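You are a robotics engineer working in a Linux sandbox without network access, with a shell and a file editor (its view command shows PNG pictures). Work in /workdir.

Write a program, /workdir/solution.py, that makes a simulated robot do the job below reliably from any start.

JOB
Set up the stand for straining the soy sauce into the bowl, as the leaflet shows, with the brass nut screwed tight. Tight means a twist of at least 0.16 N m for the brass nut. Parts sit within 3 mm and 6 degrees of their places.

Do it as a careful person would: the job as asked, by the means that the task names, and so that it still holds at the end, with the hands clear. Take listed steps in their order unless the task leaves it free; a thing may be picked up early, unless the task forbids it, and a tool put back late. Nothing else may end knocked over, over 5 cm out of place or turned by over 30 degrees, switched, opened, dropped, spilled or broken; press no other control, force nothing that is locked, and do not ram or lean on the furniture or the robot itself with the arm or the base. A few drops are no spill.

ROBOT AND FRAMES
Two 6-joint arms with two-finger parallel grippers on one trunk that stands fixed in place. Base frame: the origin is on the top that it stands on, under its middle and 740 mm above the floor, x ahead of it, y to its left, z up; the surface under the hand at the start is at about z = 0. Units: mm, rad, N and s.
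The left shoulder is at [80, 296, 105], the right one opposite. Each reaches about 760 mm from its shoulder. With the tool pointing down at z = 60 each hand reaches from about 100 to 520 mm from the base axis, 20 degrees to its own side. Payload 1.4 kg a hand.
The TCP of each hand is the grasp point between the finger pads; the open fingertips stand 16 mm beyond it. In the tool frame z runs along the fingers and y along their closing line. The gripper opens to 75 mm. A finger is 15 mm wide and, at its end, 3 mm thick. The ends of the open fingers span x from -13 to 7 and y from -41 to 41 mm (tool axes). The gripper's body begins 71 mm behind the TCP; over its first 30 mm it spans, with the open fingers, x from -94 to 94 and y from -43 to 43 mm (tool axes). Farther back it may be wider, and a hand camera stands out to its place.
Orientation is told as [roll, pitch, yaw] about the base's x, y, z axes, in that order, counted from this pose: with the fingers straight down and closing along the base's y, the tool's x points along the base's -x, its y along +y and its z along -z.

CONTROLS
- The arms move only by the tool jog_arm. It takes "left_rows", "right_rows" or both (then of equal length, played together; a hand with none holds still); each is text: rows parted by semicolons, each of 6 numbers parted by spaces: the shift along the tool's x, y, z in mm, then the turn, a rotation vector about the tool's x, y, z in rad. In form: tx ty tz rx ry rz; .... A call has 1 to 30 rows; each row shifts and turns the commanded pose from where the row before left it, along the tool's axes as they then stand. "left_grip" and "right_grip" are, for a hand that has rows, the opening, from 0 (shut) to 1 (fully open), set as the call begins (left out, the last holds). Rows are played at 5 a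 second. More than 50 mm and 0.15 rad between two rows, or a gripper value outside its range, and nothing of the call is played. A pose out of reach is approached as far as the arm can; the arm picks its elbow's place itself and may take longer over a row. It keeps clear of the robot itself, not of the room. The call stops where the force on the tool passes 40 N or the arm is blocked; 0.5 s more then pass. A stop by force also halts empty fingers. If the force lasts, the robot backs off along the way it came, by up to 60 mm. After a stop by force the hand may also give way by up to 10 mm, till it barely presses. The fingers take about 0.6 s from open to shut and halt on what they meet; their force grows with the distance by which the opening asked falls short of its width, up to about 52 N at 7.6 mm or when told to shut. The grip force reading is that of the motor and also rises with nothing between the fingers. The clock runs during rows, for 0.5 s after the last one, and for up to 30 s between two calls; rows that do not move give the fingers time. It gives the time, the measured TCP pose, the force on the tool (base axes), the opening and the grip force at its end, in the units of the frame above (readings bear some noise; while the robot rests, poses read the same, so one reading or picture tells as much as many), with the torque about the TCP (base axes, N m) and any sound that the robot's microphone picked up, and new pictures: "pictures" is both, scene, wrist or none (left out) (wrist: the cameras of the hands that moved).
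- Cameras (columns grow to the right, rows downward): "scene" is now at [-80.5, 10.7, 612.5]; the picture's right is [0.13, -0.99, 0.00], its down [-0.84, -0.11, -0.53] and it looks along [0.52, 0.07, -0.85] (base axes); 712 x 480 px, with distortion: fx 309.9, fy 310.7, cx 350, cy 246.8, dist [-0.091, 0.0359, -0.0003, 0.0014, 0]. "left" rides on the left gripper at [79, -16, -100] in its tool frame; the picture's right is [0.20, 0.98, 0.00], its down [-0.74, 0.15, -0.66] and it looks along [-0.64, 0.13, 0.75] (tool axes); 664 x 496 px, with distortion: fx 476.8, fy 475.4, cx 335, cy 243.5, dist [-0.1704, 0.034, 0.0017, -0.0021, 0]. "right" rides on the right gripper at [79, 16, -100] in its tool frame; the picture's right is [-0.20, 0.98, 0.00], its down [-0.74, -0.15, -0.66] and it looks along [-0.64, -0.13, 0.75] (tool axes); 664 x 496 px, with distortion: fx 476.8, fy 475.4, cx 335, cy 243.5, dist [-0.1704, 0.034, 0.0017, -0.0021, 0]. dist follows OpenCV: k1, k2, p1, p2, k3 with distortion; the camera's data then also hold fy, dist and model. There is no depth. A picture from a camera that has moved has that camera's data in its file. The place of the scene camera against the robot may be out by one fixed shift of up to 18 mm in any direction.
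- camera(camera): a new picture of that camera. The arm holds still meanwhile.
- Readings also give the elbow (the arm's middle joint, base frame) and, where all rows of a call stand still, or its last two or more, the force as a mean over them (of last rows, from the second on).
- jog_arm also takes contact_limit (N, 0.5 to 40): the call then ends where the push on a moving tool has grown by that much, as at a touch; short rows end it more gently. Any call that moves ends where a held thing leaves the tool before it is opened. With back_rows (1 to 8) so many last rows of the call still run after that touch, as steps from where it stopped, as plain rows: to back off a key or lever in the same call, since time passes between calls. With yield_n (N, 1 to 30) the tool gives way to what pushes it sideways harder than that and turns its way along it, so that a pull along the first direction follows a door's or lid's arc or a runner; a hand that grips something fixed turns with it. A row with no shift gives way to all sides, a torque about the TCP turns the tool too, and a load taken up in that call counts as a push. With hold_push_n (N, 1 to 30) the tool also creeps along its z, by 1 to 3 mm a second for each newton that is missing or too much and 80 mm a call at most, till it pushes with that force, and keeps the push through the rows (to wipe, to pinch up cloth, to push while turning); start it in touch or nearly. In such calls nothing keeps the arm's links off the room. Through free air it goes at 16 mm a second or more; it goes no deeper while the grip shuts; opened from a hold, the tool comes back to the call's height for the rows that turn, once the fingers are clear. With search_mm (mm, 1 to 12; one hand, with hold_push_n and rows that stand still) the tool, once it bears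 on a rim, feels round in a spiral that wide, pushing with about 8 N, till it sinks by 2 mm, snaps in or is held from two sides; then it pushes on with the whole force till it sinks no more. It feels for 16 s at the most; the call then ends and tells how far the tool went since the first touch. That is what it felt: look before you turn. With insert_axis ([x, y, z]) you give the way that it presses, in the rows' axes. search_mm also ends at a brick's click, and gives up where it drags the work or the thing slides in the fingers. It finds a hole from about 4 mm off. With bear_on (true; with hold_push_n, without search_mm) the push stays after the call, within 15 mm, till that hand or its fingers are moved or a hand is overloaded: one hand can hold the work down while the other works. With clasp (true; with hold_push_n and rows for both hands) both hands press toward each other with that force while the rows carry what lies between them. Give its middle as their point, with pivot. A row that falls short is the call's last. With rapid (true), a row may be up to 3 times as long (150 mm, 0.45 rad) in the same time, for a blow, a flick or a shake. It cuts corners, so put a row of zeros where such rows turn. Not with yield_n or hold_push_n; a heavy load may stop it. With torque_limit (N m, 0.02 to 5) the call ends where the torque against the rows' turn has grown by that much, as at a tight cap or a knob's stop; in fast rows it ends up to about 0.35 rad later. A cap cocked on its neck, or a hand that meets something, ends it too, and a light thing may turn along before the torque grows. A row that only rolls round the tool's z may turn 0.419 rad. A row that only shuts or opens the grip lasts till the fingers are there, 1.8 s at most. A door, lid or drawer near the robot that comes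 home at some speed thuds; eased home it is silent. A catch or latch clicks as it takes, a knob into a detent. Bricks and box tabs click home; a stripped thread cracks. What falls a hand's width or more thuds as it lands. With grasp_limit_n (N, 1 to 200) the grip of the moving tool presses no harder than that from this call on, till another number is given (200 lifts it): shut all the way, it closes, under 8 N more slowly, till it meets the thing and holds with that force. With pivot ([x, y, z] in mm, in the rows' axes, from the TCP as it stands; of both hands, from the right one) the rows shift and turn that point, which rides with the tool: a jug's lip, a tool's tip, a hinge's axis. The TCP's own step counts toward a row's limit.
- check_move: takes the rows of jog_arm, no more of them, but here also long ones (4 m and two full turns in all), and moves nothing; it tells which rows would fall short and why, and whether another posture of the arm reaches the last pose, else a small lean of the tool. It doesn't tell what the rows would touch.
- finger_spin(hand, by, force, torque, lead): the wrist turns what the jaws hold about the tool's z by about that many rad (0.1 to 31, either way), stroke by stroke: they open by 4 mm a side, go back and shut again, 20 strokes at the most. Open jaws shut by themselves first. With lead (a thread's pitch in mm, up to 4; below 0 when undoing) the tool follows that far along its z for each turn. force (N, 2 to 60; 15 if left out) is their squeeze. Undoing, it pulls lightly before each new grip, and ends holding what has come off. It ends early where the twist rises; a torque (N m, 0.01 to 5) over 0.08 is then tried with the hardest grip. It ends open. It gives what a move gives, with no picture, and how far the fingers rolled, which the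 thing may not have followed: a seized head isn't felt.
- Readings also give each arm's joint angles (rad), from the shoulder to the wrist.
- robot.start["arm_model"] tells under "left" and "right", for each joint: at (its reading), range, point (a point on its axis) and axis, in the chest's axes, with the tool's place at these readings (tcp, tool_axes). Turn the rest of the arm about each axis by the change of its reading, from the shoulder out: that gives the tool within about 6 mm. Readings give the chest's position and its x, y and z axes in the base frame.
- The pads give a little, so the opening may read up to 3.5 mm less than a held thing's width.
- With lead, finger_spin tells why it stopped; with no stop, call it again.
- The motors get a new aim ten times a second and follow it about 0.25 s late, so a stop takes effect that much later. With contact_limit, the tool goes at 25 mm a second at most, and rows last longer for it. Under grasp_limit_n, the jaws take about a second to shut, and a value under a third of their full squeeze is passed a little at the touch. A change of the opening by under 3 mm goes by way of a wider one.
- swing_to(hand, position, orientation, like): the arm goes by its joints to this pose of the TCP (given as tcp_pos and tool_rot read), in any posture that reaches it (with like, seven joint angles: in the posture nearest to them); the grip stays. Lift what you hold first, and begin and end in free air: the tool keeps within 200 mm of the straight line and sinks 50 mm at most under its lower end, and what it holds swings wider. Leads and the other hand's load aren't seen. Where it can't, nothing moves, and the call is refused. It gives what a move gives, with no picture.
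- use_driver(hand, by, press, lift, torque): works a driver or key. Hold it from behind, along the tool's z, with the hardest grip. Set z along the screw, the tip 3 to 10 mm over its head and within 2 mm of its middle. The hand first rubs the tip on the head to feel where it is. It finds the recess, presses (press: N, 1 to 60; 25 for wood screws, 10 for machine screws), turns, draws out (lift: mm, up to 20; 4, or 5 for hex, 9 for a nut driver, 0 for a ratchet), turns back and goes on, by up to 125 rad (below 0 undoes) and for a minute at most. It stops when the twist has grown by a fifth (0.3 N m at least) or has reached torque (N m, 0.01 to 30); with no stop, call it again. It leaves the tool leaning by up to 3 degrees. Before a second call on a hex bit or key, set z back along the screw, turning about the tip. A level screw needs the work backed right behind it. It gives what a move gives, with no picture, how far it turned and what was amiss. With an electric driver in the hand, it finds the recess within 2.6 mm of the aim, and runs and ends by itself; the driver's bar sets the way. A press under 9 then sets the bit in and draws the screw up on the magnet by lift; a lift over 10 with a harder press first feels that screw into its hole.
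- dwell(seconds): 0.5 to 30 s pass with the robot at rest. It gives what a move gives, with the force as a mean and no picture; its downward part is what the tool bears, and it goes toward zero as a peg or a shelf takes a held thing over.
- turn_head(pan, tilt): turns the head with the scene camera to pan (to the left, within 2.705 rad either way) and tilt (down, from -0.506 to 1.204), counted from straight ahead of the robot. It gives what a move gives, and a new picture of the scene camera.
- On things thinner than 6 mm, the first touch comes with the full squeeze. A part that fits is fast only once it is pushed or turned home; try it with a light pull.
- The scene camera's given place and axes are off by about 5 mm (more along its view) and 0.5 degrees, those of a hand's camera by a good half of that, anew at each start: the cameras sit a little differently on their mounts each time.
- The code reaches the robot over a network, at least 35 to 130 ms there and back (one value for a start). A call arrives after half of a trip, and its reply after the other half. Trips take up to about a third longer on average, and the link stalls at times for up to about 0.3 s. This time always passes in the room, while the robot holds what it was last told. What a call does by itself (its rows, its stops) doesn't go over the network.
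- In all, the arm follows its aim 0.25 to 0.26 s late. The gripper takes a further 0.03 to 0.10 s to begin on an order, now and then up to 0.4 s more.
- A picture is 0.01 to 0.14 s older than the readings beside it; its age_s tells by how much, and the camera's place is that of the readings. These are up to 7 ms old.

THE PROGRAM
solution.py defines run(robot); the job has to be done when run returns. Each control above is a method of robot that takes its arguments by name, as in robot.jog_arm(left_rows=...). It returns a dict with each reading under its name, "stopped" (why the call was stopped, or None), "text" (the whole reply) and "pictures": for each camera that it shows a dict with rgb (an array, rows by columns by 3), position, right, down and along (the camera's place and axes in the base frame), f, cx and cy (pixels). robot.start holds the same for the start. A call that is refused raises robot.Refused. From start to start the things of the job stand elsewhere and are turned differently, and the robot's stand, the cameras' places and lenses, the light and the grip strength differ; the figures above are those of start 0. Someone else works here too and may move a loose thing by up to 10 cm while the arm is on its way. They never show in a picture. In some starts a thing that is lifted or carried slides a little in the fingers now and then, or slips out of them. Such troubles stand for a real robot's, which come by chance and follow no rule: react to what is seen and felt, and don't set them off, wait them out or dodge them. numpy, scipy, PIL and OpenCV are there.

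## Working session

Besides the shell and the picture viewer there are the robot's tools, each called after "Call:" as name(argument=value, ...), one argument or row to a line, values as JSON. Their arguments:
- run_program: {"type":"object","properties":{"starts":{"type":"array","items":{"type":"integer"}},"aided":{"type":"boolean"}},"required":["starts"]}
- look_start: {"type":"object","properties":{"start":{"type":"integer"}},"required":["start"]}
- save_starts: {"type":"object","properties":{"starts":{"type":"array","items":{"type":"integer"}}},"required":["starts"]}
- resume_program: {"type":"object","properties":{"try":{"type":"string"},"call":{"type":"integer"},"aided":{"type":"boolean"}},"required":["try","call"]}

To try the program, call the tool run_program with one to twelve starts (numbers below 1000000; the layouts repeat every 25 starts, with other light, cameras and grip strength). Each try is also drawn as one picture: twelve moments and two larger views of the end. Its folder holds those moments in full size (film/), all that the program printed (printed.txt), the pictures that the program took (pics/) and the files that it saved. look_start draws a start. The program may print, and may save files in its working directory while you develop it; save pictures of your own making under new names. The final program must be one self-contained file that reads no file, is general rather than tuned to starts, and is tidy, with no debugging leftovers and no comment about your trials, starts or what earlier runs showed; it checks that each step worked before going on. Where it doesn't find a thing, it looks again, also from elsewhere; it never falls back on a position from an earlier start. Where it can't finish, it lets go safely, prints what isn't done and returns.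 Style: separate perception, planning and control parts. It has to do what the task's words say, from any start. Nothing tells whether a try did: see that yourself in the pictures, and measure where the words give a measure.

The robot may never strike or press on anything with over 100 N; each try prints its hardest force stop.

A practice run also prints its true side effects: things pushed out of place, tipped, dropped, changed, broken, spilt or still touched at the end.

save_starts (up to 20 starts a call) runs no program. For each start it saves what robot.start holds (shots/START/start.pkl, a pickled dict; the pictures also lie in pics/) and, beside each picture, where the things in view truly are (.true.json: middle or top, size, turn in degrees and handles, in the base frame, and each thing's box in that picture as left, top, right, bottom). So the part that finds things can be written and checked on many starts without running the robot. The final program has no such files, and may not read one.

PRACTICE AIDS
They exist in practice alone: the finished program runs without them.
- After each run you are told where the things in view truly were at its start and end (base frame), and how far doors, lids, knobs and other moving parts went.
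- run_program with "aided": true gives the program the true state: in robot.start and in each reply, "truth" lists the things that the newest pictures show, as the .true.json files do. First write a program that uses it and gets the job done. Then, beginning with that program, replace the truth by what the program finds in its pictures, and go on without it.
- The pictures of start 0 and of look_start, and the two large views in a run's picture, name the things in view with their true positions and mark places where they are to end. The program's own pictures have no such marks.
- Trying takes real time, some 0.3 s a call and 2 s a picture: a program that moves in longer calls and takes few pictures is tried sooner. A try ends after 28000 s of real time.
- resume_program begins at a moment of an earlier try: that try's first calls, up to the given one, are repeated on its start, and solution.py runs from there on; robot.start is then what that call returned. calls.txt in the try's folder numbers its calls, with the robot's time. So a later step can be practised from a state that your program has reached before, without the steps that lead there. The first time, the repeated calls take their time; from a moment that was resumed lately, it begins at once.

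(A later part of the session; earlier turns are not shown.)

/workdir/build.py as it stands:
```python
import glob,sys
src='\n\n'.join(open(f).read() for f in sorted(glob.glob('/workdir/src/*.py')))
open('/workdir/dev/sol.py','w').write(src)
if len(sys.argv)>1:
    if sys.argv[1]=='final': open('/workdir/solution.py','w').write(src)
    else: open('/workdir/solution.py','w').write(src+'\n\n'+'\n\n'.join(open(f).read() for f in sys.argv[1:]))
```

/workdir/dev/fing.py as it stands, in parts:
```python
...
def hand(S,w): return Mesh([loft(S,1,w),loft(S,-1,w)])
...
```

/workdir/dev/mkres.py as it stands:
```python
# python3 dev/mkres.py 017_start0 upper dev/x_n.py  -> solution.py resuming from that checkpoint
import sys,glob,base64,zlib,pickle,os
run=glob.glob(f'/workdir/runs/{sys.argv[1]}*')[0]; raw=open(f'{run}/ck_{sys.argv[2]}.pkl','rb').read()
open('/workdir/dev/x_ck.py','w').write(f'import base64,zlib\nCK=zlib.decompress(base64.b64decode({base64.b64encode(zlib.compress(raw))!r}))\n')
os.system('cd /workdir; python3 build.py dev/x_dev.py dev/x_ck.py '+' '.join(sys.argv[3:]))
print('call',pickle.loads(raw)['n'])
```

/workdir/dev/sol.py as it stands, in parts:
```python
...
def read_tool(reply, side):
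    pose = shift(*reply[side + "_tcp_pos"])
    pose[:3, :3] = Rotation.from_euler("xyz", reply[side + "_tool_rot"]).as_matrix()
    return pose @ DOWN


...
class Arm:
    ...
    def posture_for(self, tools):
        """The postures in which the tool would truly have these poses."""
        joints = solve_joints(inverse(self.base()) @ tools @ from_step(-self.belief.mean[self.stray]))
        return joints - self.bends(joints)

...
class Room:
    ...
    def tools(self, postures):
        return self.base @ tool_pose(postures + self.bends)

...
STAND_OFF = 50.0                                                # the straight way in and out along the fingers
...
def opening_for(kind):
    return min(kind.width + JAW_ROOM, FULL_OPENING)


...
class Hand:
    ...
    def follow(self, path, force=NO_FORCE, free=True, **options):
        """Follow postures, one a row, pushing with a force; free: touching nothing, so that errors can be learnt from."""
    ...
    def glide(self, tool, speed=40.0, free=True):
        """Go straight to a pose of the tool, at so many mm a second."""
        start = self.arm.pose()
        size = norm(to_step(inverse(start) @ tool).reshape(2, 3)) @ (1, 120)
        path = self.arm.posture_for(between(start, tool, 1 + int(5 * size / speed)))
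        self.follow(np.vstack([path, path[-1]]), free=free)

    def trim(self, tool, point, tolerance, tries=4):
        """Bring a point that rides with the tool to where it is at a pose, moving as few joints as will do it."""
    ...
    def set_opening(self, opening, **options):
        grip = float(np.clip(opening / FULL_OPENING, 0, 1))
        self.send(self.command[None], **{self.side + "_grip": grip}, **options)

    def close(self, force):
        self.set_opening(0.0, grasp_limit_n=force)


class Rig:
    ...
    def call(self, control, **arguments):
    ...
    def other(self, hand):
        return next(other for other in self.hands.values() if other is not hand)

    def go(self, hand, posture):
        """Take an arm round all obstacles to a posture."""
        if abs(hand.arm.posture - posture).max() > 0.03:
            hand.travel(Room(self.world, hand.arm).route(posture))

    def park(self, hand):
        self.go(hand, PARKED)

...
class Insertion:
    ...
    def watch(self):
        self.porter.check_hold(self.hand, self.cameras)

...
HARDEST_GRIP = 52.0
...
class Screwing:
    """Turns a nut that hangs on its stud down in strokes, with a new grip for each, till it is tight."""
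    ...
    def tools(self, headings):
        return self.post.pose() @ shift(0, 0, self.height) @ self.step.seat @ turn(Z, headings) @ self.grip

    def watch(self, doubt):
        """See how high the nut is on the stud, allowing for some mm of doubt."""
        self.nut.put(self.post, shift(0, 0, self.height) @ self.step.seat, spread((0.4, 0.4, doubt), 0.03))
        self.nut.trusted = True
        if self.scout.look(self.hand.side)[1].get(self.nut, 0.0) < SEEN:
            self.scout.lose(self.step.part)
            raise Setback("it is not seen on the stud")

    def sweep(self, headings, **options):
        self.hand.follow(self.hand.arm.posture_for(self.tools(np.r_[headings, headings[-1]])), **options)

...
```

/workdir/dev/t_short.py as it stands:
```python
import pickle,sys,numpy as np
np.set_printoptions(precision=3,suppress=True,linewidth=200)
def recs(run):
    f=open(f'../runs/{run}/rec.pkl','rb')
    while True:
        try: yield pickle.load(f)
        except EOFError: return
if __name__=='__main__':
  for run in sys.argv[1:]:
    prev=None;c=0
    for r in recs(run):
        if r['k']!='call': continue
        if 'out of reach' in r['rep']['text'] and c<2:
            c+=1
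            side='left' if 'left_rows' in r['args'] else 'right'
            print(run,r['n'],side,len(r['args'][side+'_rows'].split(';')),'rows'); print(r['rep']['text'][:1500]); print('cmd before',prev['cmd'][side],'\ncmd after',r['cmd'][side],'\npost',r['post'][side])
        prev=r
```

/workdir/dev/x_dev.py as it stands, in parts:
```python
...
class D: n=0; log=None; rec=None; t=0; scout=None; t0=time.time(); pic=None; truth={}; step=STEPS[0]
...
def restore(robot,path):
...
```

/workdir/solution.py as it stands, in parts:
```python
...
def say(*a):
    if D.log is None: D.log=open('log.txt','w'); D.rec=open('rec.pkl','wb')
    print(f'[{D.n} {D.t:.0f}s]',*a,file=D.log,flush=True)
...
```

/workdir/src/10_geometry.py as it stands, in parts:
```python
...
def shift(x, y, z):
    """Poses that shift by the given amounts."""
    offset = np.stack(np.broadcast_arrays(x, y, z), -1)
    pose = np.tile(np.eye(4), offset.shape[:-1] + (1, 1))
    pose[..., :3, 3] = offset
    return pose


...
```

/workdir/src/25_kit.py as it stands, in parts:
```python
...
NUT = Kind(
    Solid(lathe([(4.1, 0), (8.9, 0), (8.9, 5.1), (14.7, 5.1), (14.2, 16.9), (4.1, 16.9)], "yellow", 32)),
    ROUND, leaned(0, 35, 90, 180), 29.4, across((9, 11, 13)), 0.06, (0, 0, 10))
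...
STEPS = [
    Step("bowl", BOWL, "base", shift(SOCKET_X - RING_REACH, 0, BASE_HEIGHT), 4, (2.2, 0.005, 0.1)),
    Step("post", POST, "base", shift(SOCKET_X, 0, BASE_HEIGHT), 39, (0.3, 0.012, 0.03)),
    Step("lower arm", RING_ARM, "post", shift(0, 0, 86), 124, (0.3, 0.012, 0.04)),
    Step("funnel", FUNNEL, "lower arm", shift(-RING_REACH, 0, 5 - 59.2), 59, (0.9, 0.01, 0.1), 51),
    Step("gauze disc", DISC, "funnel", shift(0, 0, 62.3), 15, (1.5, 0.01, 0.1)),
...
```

```bash
cd /workdir/dev; cat > t_nut.py <<'EOF'
import glob,re,sys
from sol import *
from t_short import recs
for run in sorted(sum((glob.glob(f'../runs/{p}_*') for p in sys.argv[1:]),[])):
    run=run.split('/')[-1]; out=[]; prev=None
    for r in recs(run):
        if r['k']!='call' or 'left_joint angles' not in r['rep']: continue
        if 'torque_limit' in r['args']:
            s='left' if 'left_rows' in r['args'] else 'right'
            a,b=read_tool(prev,s),read_tool(r['rep'],s); d=b[:3,:3]@a[:3,:3].T
            ang=np.degrees(np.arctan2(d[1,0],d[0,0])); st=r['rep']['stopped'] or ''
            out.append(f"{-ang:.0f}{'*' if 'torque' in st else ''}({r['rep'][s+'_moment'][2]:+.2f})")
            lim=r['args']['torque_limit']
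        prev=r['rep']
    print(run,len(out),'early stops',sum('*' in o for o in out[:-6]),f'lim {lim:.2f}',' '.join(out[-7:]))
EOF
python3 t_nut.py 030 032
```

```text
030_start400 27 early stops 0 lim 0.22 95(+0.08) 96(+0.09) 94(+0.07) 95(+0.10) 9*(-0.19) 50*(-0.15) 46*(-0.09)
030_start403 27 early stops 0 lim 0.22 95(+0.14) 95(+0.13) 95(+0.16) 11*(+0.10) 11*(+0.06) 95(+0.18) 71*(-0.22)
030_start405 25 early stops 1 lim 0.24 96(+0.12) 96(+0.10) 96(+0.09) 96(+0.11) 89*(-0.25) 18*(+0.02) 12*(+0.10)
030_start406 26 early stops 0 lim 0.22 95(+0.09) 95(+0.13) 95(+0.13) 77*(-0.18) 93(+0.44) 4*(-0.11) 2*(-0.12)
030_start409 26 early stops 0 lim 0.22 95(+0.13) 95(+0.12) 95(+0.11) 72*(-0.06) 95(+0.30) 25*(+0.08) 5*(-0.29)
030_start410 27 early stops 0 lim 0.22 96(+0.13) 95(+0.10) 75*(-0.02) 95(+0.22) 95(+0.25) 7*(-0.34) 17*(+0.17)
030_start412 27 early stops 0 lim 0.22 95(+0.13) 95(+0.11) 94(+0.46) 92*(-0.01) 94(+0.47) 4*(-0.29) 31*(-0.13)
030_start416 25 early stops 0 lim 0.22 94(+0.11) 94(+0.09) 94(+0.10) 94(+0.12) 61*(-0.08) 8*(-0.29) 16*(+0.19)
030_start418 26 early stops 0 lim 0.22 95(+0.12) 95(+0.14) 95(+0.12) 71*(-0.03) 94(+0.67) 62*(+0.01) 6*(-0.14)
030_start420 26 early stops 0 lim 0.22 94(+0.15) 94(+0.10) 94(+0.14) 92(+0.64) 4*(-0.10) 4*(-0.12) 3*(-0.15)
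030_start423 26 early stops 0 lim 0.22 96(+0.12) 96(+0.08) 96(+0.07) 62*(-0.01) 95(+0.51) 3*(-0.11) 3*(-0.07)
030_start424 26 early stops 1 lim 0.24 95(+0.14) 95(+0.12) 95(+0.09) 95(+0.08) 68*(+0.11) 3*(-0.13) 3*(-0.06)
032_start501 27 early stops 0 lim 0.22 95(+0.14) 95(+0.13) 94(+0.36) 17*(+0.08) 94(+0.23) 14*(+0.12) 13*(-0.02)
032_start502 26 early stops 0 lim 0.22 95(+0.10) 95(+0.09) 95(+0.10) 67*(-0.10) 94(+0.40) 4*(-0.17) 68*(-0.08)
032_start504 27 early stops 1 lim 0.24 94(+0.12) 95(+0.10) 95(+0.14) 94(+0.59) 3*(-0.09) 3*(-0.13) 3*(-0.13)
032_start507 25 early stops 0 lim 0.22 95(+0.12) 95(+0.12) 95(+0.10) 95(+0.12) 77*(-0.06) 25*(-0.17) 4*(-0.18)
032_start508 26 early stops 0 lim 0.22 95(+0.11) 95(+0.10) 95(+0.14) 86*(-0.18) 94(+0.43) 6*(-0.17) 10*(-0.24)
032_start511 27 early stops 0 lim 0.22 95(+0.12) 95(+0.09) 94(+0.37) 50*(-0.15) 94(+0.26) 13*(+0.09) 12*(+0.08)
032_start513 25 early stops 0 lim 0.22 95(+0.12) 95(+0.11) 95(+0.12) 95(+0.09) 72*(-0.01) 13*(+0.06) 15*(+0.17)
032_start514 25 early stops 0 lim 0.22 95(+0.13) 95(+0.12) 95(+0.14) 95(+0.13) 69*(-0.05) 6*(-0.30) 9*(-0.37)
032_start516 26 early stops 0 lim 0.22 94(+0.15) 94(+0.10) 94(+0.10) 92*(-0.13) 16*(+0.26) 93(+0.19) 15*(+0.13)
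032_start519 25 early stops 0 lim 0.22 95(+0.10) 96(+0.10) 96(+0.11) 95(+0.11) 92*(-0.08) 5*(-0.23) 4*(-0.29)
032_start521 26 early stops 1 lim 0.24 95(+0.10) 95(+0.08) 95(+0.15) 95(+0.19) 62*(-0.12) 33*(-0.20) 4*(-0.14)
032_start522 26 early stops 0 lim 0.22 95(+0.12) 95(+0.12) 95(+0.11) 67*(-0.05) 93(+0.49) 4*(-0.13) 4*(-0.11)
```

```bash
cd /workdir; cat dev/x_n.py | head -40; cat dev/x_t.py | head -40
```

```text
def RUN(robot):
    A=restore(robot,CK); step=D.step=STEPS[7]; W=A.world; nut,post=A.things['nut'],A.things['post']
    for attempt in range(4):
        try:
            A.recover(step,False)
            hand,pose=A.porter.bring(nut,post.pose()@step.seat,step.travel+HOVER)
            Insertion(A.porter,hand,step,pose).run()
            break
        except Setback: pass
    checkpoint('nut1')
    S=Screwing(A.scout,step); say('STROKE',S.hand.side,S.grip[:3,3],S.grip[:3,2].round(2).tolist(),S.headings[[0,-1]].round(2).tolist())
    S.begin(); tw=[]; hard=0
    for k in range(45):
        S.watch(1.5)
        S.hand.trim(S.tools(S.headings[0]),np.zeros(3),2.0,2)
        t=S.stroke([10,10,10,15,15,22,22,30,30,60,60][hard]); tw.append(t)
        if hard or (k>3 and t>np.median(tw)+.1): hard+=1
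        if hard>10: break
    S.watch(1.5)
    S.hand.glide(S.hand.arm.pose()@shift(0,0,-50))
    checkpoint('nut2')
def RUN(robot):
    A=restore(robot,CK); D.n=585; step=D.step=STEPS[7]; W=A.world; nut,post=A.things['nut'],A.things['post']; rig=A.rig
    rig.call('dwell',seconds=.5)
    for h in rig.hands.values(): h.resync(); h.leads.mean[:,0]=0; h.leads.loosen(.004,0)
    nut.put(post,shift(0,0,.5)@step.seat,spread(1,.03))
    S=Screwing(A.scout,step); hand=S.hand; H=S.headings
    def truth():
        r=rig.call('camera',camera=hand.side); say('TRUE',[(t['name'][-4:],t['yaw'],t['centre']) for t in r.get('truth',[]) if t['name'] in('brass nut','square post')])
    def state(tag):
        r=rig.reply; p=inverse(S.tools(H[0]))@hand.arm.pose(); a=to_step(hand.arm.pose()@inverse(S.tools(H[0])))[5]
        say(tag,f'angle {a:.3f}','M',r['left_moment'],'F',r['left_force'],hand.arm.opening,r['left_gripper_force'])
    def back():
        hand.relax(); hand.set_opening(46); a=to_step(hand.arm.pose()@inverse(S.tools(H[0])))[5]
        S.sweep(H[0]+np.linspace(min(a,-.2),0,2+int(abs(a)/.09))); truth(); S.watch(.5); hand.trim(S.tools(H[0]),np.zeros(3),1.5,2)
    def limited(force,limit,rate,span=1.6):
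        hand.close(force); hs=H[0]-np.arange(0,span,rate)
        send=hand.send; hand.send=lambda c,**k: send(c,torque_limit=limit,**k)
        try: S.sweep(hs,free=False)
        except Setback: pass
        del hand.send
        state(f'LIM {force} {limit} {rate}'); back()
    @wrap(Hand,'resync')
    def _(old,self):
        say('TEXT',rig.reply['text'][:400].replace('\n',' | ')); state('at stop'); old(self)
    truth(); S.watch(1); hand.trim(S.tools(H[0]),np.zeros(3),1.5,2)
    limited(10,.1,.06); limited(10,.1,.06); limited(10,.2,.06); limited(15,.2,.06); limited(15,.3,.06); limited(22,.2,.06); limited(22,.3,.06); limited(30,.3,.06)
    hand.close(30)
    for k in range(1,12):
        hand.follow(hand.arm.posture_for(S.tools(H[0]-np.array([.02*k]))),free=False); state('static')
    rig.call('dwell',seconds=2); state('dwell'); truth()
    for k in range(10,-12,-1):
        hand.follow(hand.arm.posture_for(S.tools(H[0]-np.array([.02*k]))),free=False); state('undo'); truth()
    back()
    limited(30,.4,.06); limited(30,.6,.06); limited(40,.8,.06)
```

```bash
cd /workdir/dev; cat > t_nut2.py <<'EOF'
import sys
from sol import *
from t_short import recs
R=[r for r in recs(sys.argv[1]) if r['k']=='call']
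idx=[i for i,r in enumerate(R) if 'torque_limit' in r['args']]
s='left' if 'left_rows' in R[idx[0]]['args'] else 'right'; ref=read_tool(R[idx[-4]-1]['rep'],s)
for r in R[idx[-4]-1:idx[-1]+6]:
    if 'left_joint angles' not in r['rep']: print(r['n'],r['control']); continue
    rep=r['rep']; b=read_tool(rep,s); d=b[:3,:3]@ref[:3,:3].T
    print(r['n'],r['control'],[k for k in r['args'] if 'rows' not in k and k not in('hand','position','orientation','like')],f'yaw {np.degrees(np.arctan2(d[1,0],d[0,0])):.1f}',rep[s+'_tcp_pos'],'M',rep[s+'_moment'],'F',rep[s+'_force'],rep[s+'_gripper_width'],(rep['stopped'] or '')[:140])
EOF
python3 t_nut2.py 032_start514
```

```text
527 jog_arm ['right_grip', 'grasp_limit_n'] yaw -0.0 [424.8, -236.5, 230.8] M [-0.03, 0.03, -0.08] F [-3.8, 3.4, 0.3] 29.2 
528 jog_arm ['torque_limit'] yaw -95.4 [425.5, -224.8, 237.5] M [0.11, -0.05, 0.13] F [-3.4, -5.0, 0.5] 29.2 
529 jog_arm [] yaw -95.6 [425.8, -225.1, 237.7] M [0.11, -0.21, 0.01] F [-3.0, -3.8, -1.6] 29.2 
530 jog_arm ['right_grip'] yaw -95.7 [426.0, -225.4, 237.7] M [0.0, -0.03, -0.03] F [0.4, -0.9, -0.1] 46.9 
531 jog_arm [] yaw -0.9 [426.5, -237.7, 229.7] M [-0.06, -0.03, -0.08] F [-4.1, 3.2, -3.8] 46.9 
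532 camera
533 jog_arm ['right_grip', 'grasp_limit_n'] yaw -0.3 [425.2, -237.1, 229.9] M [-0.02, -0.07, -0.04] F [-3.7, 2.7, -0.4] 28.7 
534 jog_arm ['torque_limit'] yaw -68.9 [423.6, -228.1, 235.3] M [0.09, 0.09, -0.05] F [2.1, 1.1, 2.1] 28.7 stopped in row 16 (right hand): the torque grew by the amount asked; the commanded pose is now the measured one
535 swing_to [] yaw -68.9 [423.7, -228.6, 235.3] M [0.27, -0.07, -0.02] F [-1.4, -0.3, -0.4] 28.7 
536 jog_arm ['right_grip'] yaw -68.7 [423.5, -229.0, 235.2] M [0.07, -0.09, 0.0] F [-1.9, -0.7, -2.9] 47.8 
537 jog_arm [] yaw -0.5 [427.7, -238.2, 228.3] M [-0.09, 0.01, -0.09] F [-4.8, 2.7, -4.4] 47.8 
538 camera
539 jog_arm [] yaw -0.3 [425.2, -237.0, 228.0] M [-0.11, -0.08, -0.01] F [-3.5, 3.0, -3.0] 47.8 
540 jog_arm ['right_grip', 'grasp_limit_n'] yaw -0.2 [425.0, -236.9, 228.0] M [-0.01, -0.06, 0.0] F [-3.5, 2.3, 0.1] 28.5 
541 jog_arm ['torque_limit'] yaw -6.6 [426.1, -235.5, 228.3] M [0.06, 0.15, -0.3] F [-3.1, 3.0, 0.6] 28.5 stopped in row 4 (right hand): the torque grew by the amount asked; the commanded pose is now the measured one
542 swing_to [] yaw -5.6 [425.0, -235.3, 228.4] M [0.17, -0.07, -0.02] F [-0.4, 0.8, -0.1] 28.5 
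543 jog_arm ['right_grip'] yaw -5.8 [425.1, -235.5, 228.5] M [0.0, 0.03, 0.03] F [-0.4, 0.0, 0.2] 47.6 
544 jog_arm [] yaw -0.9 [428.8, -239.3, 228.5] M [-0.09, -0.01, -0.07] F [-3.2, 2.6, -4.0] 47.6 
545 camera
546 jog_arm [] yaw 0.1 [425.2, -236.7, 231.2] M [-0.04, -0.02, -0.08] F [-4.7, 3.0, -3.8] 47.6 
547 jog_arm ['right_grip', 'grasp_limit_n'] yaw 0.2 [425.0, -236.6, 231.2] M [0.0, -0.02, -0.03] F [-3.0, 2.1, -1.1] 28.3 
548 jog_arm ['torque_limit'] yaw -8.6 [425.3, -234.3, 231.9] M [0.02, 0.02, -0.37] F [-2.9, 3.3, 0.1] 28.2 stopped in row 4 (right hand): the torque grew by the amount asked; the commanded pose is now the measured one
549 swing_to [] yaw -8.2 [424.9, -233.2, 232.0] M [0.18, 0.07, -0.12] F [1.1, 0.3, -0.5] 28.2 
550 jog_arm ['right_grip'] yaw -8.1 [424.9, -233.0, 232.1] M [0.01, 0.05, 0.0] F [-0.3, -0.2, -0.9] 47.3 
551 jog_arm [] yaw -1.1 [426.9, -236.1, 231.0] M [-0.06, 0.0, -0.11] F [-4.0, 2.6, -3.6] 47.3 
552 camera
553 jog_arm [] yaw -0.6 [404.1, -272.1, 256.5] M [-0.11, 0.02, -0.07] F [-4.0, 4.1, -3.5] 47.3 
```

```bash
cd /workdir; f=$(grep -l "LIM " runs/*/log.txt | tail -1); echo $f; grep -E "TRUE|LIM|static|undo|dwell|at stop" $f | sed -E "s/\('post'[^)]*\),? ?//; s/, \[[0-9., -]*\]\)/)/; s/ F \[[^]]*\]//" | cut -c1-110 | head -120
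```

```text
runs/022_start0/log.txt
[589 1102s] TRUE [(' nut', 24.0)]
[594 1117s] LIM 10 0.1 0.06 angle -1.563 M [0.0, -0.09, 0.04] 28.9 9.1
[598 1124s] TRUE [(' nut', -31.0)]
[602 1130s] at stop angle -0.080 M [0.02, 0.01, -0.06] 29.2 11.5
[603 1131s] LIM 10 0.1 0.06 angle -0.064 M [0.12, -0.02, 0.06] 29.0 11.2
[607 1134s] TRUE [(' nut', -31.0)]
[610 1147s] LIM 10 0.2 0.06 angle -1.553 M [0.03, -0.06, 0.09] 29.0 8.1
[614 1153s] TRUE [(' nut', -32.0)]
[618 1167s] LIM 15 0.2 0.06 angle -1.555 M [0.05, -0.09, 0.17] 29.2 14.9
[622 1173s] TRUE [(' nut', -37.0)]
[625 1186s] LIM 15 0.3 0.06 angle -1.549 M [-0.01, -0.04, 0.14] 29.2 15.3
[629 1192s] TRUE [(' nut', -37.0)]
[632 1204s] LIM 22 0.2 0.06 angle -1.544 M [0.09, -0.06, 0.27] 29.1 22.5
[636 1211s] TRUE [(' nut', -44.0)]
[639 1223s] LIM 22 0.3 0.06 angle -1.536 M [0.07, -0.09, 0.23] 29.2 22.5
[643 1229s] TRUE [(' nut', -44.0)]
[646 1235s] at stop angle -0.287 M [0.17, 0.0, 0.12] 28.6 27.6
[647 1235s] LIM 30 0.3 0.06 angle -0.280 M [0.15, 0.01, 0.11] 28.6 27.5
[651 1239s] TRUE [(' nut', -44.0)]
[655 1244s] static angle 0.001 M [0.06, -0.01, 0.07] 28.9 30.0
[656 1244s] static angle -0.022 M [0.12, 0.06, 0.24] 28.9 30.8
[657 1245s] static angle -0.041 M [0.04, 0.06, 0.24] 28.9 30.3
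[658 1246s] static angle -0.062 M [0.08, 0.05, 0.23] 28.9 30.3
[659 1247s] static angle -0.080 M [0.07, 0.04, 0.19] 28.9 30.1
[660 1248s] static angle -0.101 M [0.03, 0.02, 0.19] 28.8 30.2
[661 1248s] static angle -0.124 M [0.08, 0.03, 0.16] 28.7 29.0
[662 1249s] static angle -0.144 M [0.06, 0.05, 0.15] 28.6 28.6
[663 1250s] static angle -0.163 M [0.07, 0.02, 0.16] 28.6 28.6
[664 1251s] static angle -0.183 M [0.0, 0.06, 0.18] 28.5 28.3
[665 1252s] static angle -0.204 M [0.04, 0.05, 0.15] 28.6 28.6
[666 1254s] dwell angle -0.210 M [0.06, 0.06, 0.13] 28.5 28.4
[667 1254s] TRUE [(' nut', -45.0)]
[668 1255s] undo angle -0.199 M [-0.02, -0.09, -0.16] 28.6 28.6
[669 1255s] TRUE [(' nut', -44.0)]
[670 1256s] undo angle -0.185 M [-0.07, -0.03, -0.39] 28.5 28.4
[671 1256s] TRUE [(' nut', -43.0)]
[672 1257s] undo angle -0.174 M [0.0, 0.02, -0.41] 28.5 28.8
[673 1257s] TRUE [(' nut', -42.0)]
[674 1258s] undo angle -0.154 M [-0.01, 0.03, -0.42] 28.5 28.3
[675 1258s] TRUE [(' nut', -41.0)]
[676 1258s] undo angle -0.130 M [-0.02, 0.04, -0.4] 28.5 28.6
[677 1258s] TRUE [(' nut', -40.0)]
[678 1259s] undo angle -0.113 M [-0.08, 0.04, -0.38] 28.5 28.1
[679 1259s] TRUE [(' nut', -39.0)]
[680 1260s] undo angle -0.089 M [-0.01, 0.01, -0.4] 28.5 28.1
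[681 1260s] TRUE [(' nut', -38.0)]
[682 1261s] undo angle -0.073 M [-0.04, 0.01, -0.41] 28.5 28.5
[683 1261s] TRUE [(' nut', -37.0)]
[684 1262s] undo angle -0.050 M [-0.05, -0.04, -0.37] 28.5 28.2
[685 1262s] TRUE [(' nut', -35.0)]
[686 1263s] undo angle -0.029 M [-0.01, -0.01, -0.35] 28.5 28.2
[687 1263s] TRUE [(' nut', -34.0)]
[688 1264s] undo angle -0.008 M [0.0, 0.01, -0.32] 28.5 28.3
[689 1264s] TRUE [(' nut', -33.0)]
[690 1265s] undo angle 0.014 M [-0.04, -0.01, -0.33] 28.5 28.0
[691 1265s] TRUE [(' nut', -32.0)]
[692 1266s] undo angle 0.035 M [0.02, 0.0, -0.31] 28.5 28.2
[693 1266s] TRUE [(' nut', -31.0)]
[694 1266s] undo angle 0.054 M [-0.03, 0.1, -0.34] 28.5 27.8
[695 1266s] TRUE [(' nut', -29.0)]
[696 1267s] undo angle 0.078 M [0.01, -0.01, -0.29] 28.5 28.5
[697 1267s] TRUE [(' nut', -28.0)]
[698 1268s] undo angle 0.094 M [-0.07, 0.06, -0.23] 28.5 28.2
[699 1268s] TRUE [(' nut', -27.0)]
[700 1269s] undo angle 0.124 M [-0.05, 0.02, -0.23] 28.5 28.0
[701 1269s] TRUE [(' nut', -25.0)]
[702 1270s] undo angle 0.140 M [-0.03, 0.07, -0.23] 28.5 28.1
[703 1270s] TRUE [(' nut', -25.0)]
[704 1271s] undo angle 0.156 M [-0.04, 0.02, -0.21] 28.5 28.3
[705 1271s] TRUE [(' nut', -24.0)]
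[706 1272s] undo angle 0.177 M [-0.04, 0.05, -0.22] 28.5 28.8
[707 1272s] TRUE [(' nut', -22.0)]
[708 1273s] undo angle 0.197 M [-0.05, 0.09, -0.19] 28.5 28.4
[709 1273s] TRUE [(' nut', -21.0)]
[710 1274s] undo angle 0.220 M [0.02, -0.02, -0.17] 28.5 27.9
[711 1274s] TRUE [(' nut', -20.0)]
```

```bash
cd /workdir; cat > dev/x_u.py <<'EOF'
def RUN(robot):
    A=restore(robot,CK); step=D.step=STEPS[7]; rig=A.rig
    S=Screwing(A.scout,step); hand=S.hand; H=S.headings; s=hand.side
    rig.park(rig.other(hand)); hand.set_opening(opening_for(NUT))
    rig.go(hand,hand.arm.posture_for(S.tools(H[0])@shift(0,0,-STAND_OFF))); S.watch(1.0)
    hand.glide(S.tools(H[0])); S.watch(1.0); S.sweep(H[:15]); S.watch(1.0); hand.trim(S.tools(H[14]),np.zeros(3),1.5,2)
    hand.close(HARDEST_GRIP); out=[]
    for k in range(1,41):
        hand.follow(hand.arm.posture_for(S.tools(H[14]+np.array([.03*k]))),free=False); m=rig.reply[s+'_moment'][2]
        r=rig.call('camera',camera=s) if k%2 else {}
        out.append(f"{m:+.2f}"+''.join(f"[{t['yaw']:.0f}]" for t in r.get('truth',[]) if t['name']=='brass nut'))
    print('undo',' '.join(out))
EOF
python3 dev/mkres.py 032_start516 nut dev/x_u.py
```

```text
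call 565
```

Call:
resume_program(
  try="032_start516",
  call=565,
  aided=true,
)

```text
start 516: the program ran to its end; ended at 1271 s after 69 calls; force stops 0; side effects: st nut is still touched; picture: runs/033_start516/film.png
truly, at the start (base frame, mm): catch bowl middle [354.0, -318.0, 29.0], turned 116.0 degrees; square post middle [400.0, 185.0, 113.0], turned -90.0 degrees; ring arm middle [313.0, 355.0, 30.0], turned -90.0 degrees; steel funnel middle [415.0, -170.0, 47.0], turned 17.0 degrees; gauze disc middle [297.0, -109.0, 24.0], turned 163.0 degrees; red spacer middle [190.0, 226.0, 18.0], turned 139.0 degrees; ring arm middle [313.0, 265.0, 30.0], turned -90.0 degrees; strainer cup middle [125.0, -106.0, 22.0], turned 139.0 degrees; seed basket middle [221.0, -230.0, 25.0], turned -19.0 degrees; brass nut middle [274.0, 146.0, 17.0], turned -43.0 degrees; green board middle [315.0, 270.0, 17.0], turned -90.0 degrees; blue board middle [315.0, -230.0, 16.0], turned -90.0 degrees; blue straining cloth middle [541.0, 282.0, 15.0]; teal t-shirt middle [387.0, -485.0, 41.0]; straining stand leaflet middle [570.0, -154.0, 133.0], turned -89.0 degrees; washing tub middle [395.0, -490.0, 35.0], turned 0.0 degrees
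truly, at the end (base frame, mm): catch bowl middle [275.0, 20.0, 41.0], turned 178.0 degrees; square post middle [379.0, 20.0, 125.0], turned -90.0 degrees; ring arm middle [316.0, 20.0, 191.0], turned -90.0 degrees; steel funnel middle [275.0, 20.0, 89.0], turned 53.0 degrees; gauze disc middle [276.0, 21.0, 129.0], turned 174.0 degrees; red spacer middle [379.0, 20.0, 160.0], turned 91.0 degrees; ring arm middle [317.0, 20.0, 127.0], turned -90.0 degrees; strainer cup middle [125.0, -106.0, 22.0], turned 139.0 degrees; seed basket middle [221.0, -230.0, 25.0], turned -19.0 degrees; brass nut middle [379.0, 20.0, 223.0], turned -16.0 degrees; slate base middle [310.0, 20.0, 30.0], turned -90.0 degrees; straining stand leaflet middle [570.0, -154.0, 133.0], turned -89.0 degrees; green board middle [315.0, 270.0, 17.0], turned -90.0 degrees; blue board middle [315.0, -230.0, 16.0], turned -90.0 degrees; blue straining cloth middle [541.0, 282.0, 15.0]
undo -0.29[-81] -0.40 -0.37[-79] -0.38 -0.37[-77] -0.38 -0.39[-73] -0.37 -0.28[-70] -0.30 -0.25[-66] -0.25 -0.27[-63] -0.18 -0.15[-59] -0.17 -0.17[-56] -0.12 -0.12[-52] -0.13 -0.09[-48] -0.11 -0.09[-45] -0.09 -0.12[-42] -0.06 -0.10[-38] -0.08 -0.09[-35] -0.06 -0.13[-31] -0.11 -0.14[-28] -0.13 -0.13[-25] -0.12 -0.12[-21] -0.12 -0.10[-18] -0.11
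end 634 calls 1271s real 2167s
```

```bash
cd /workdir; python3 build.py final; cp solution.py /workdir/dev/final_034.py; python3 -c "import ast;ast.parse(open('solution.py').read())"; tail -22 solution.py; grep -c "say(\|pickle" solution.py
```

```text
    def withdraw(self, step):
        """Set down what is held, and take both hands clear."""
        for _ in range(3):
            with suppress(Setback):
                self.recover(step, regrasp=True)
            for hand in self.rig.hands.values():
                with suppress(Setback):
                    self.rig.park(hand)


def run(robot):
    assembler, left = Assembler(robot), list(STEPS)
    try:
        assembler.rig.unfold()
        assembler.scout.survey()
        while left:
            assembler.complete(left[0])
            left.pop(0)
    except Setback as setback:
        print(f"Stopped: {setback}.  Not done: {', '.join(step.part for step in left)}.")
    assembler.withdraw((left or STEPS)[0])
0
```

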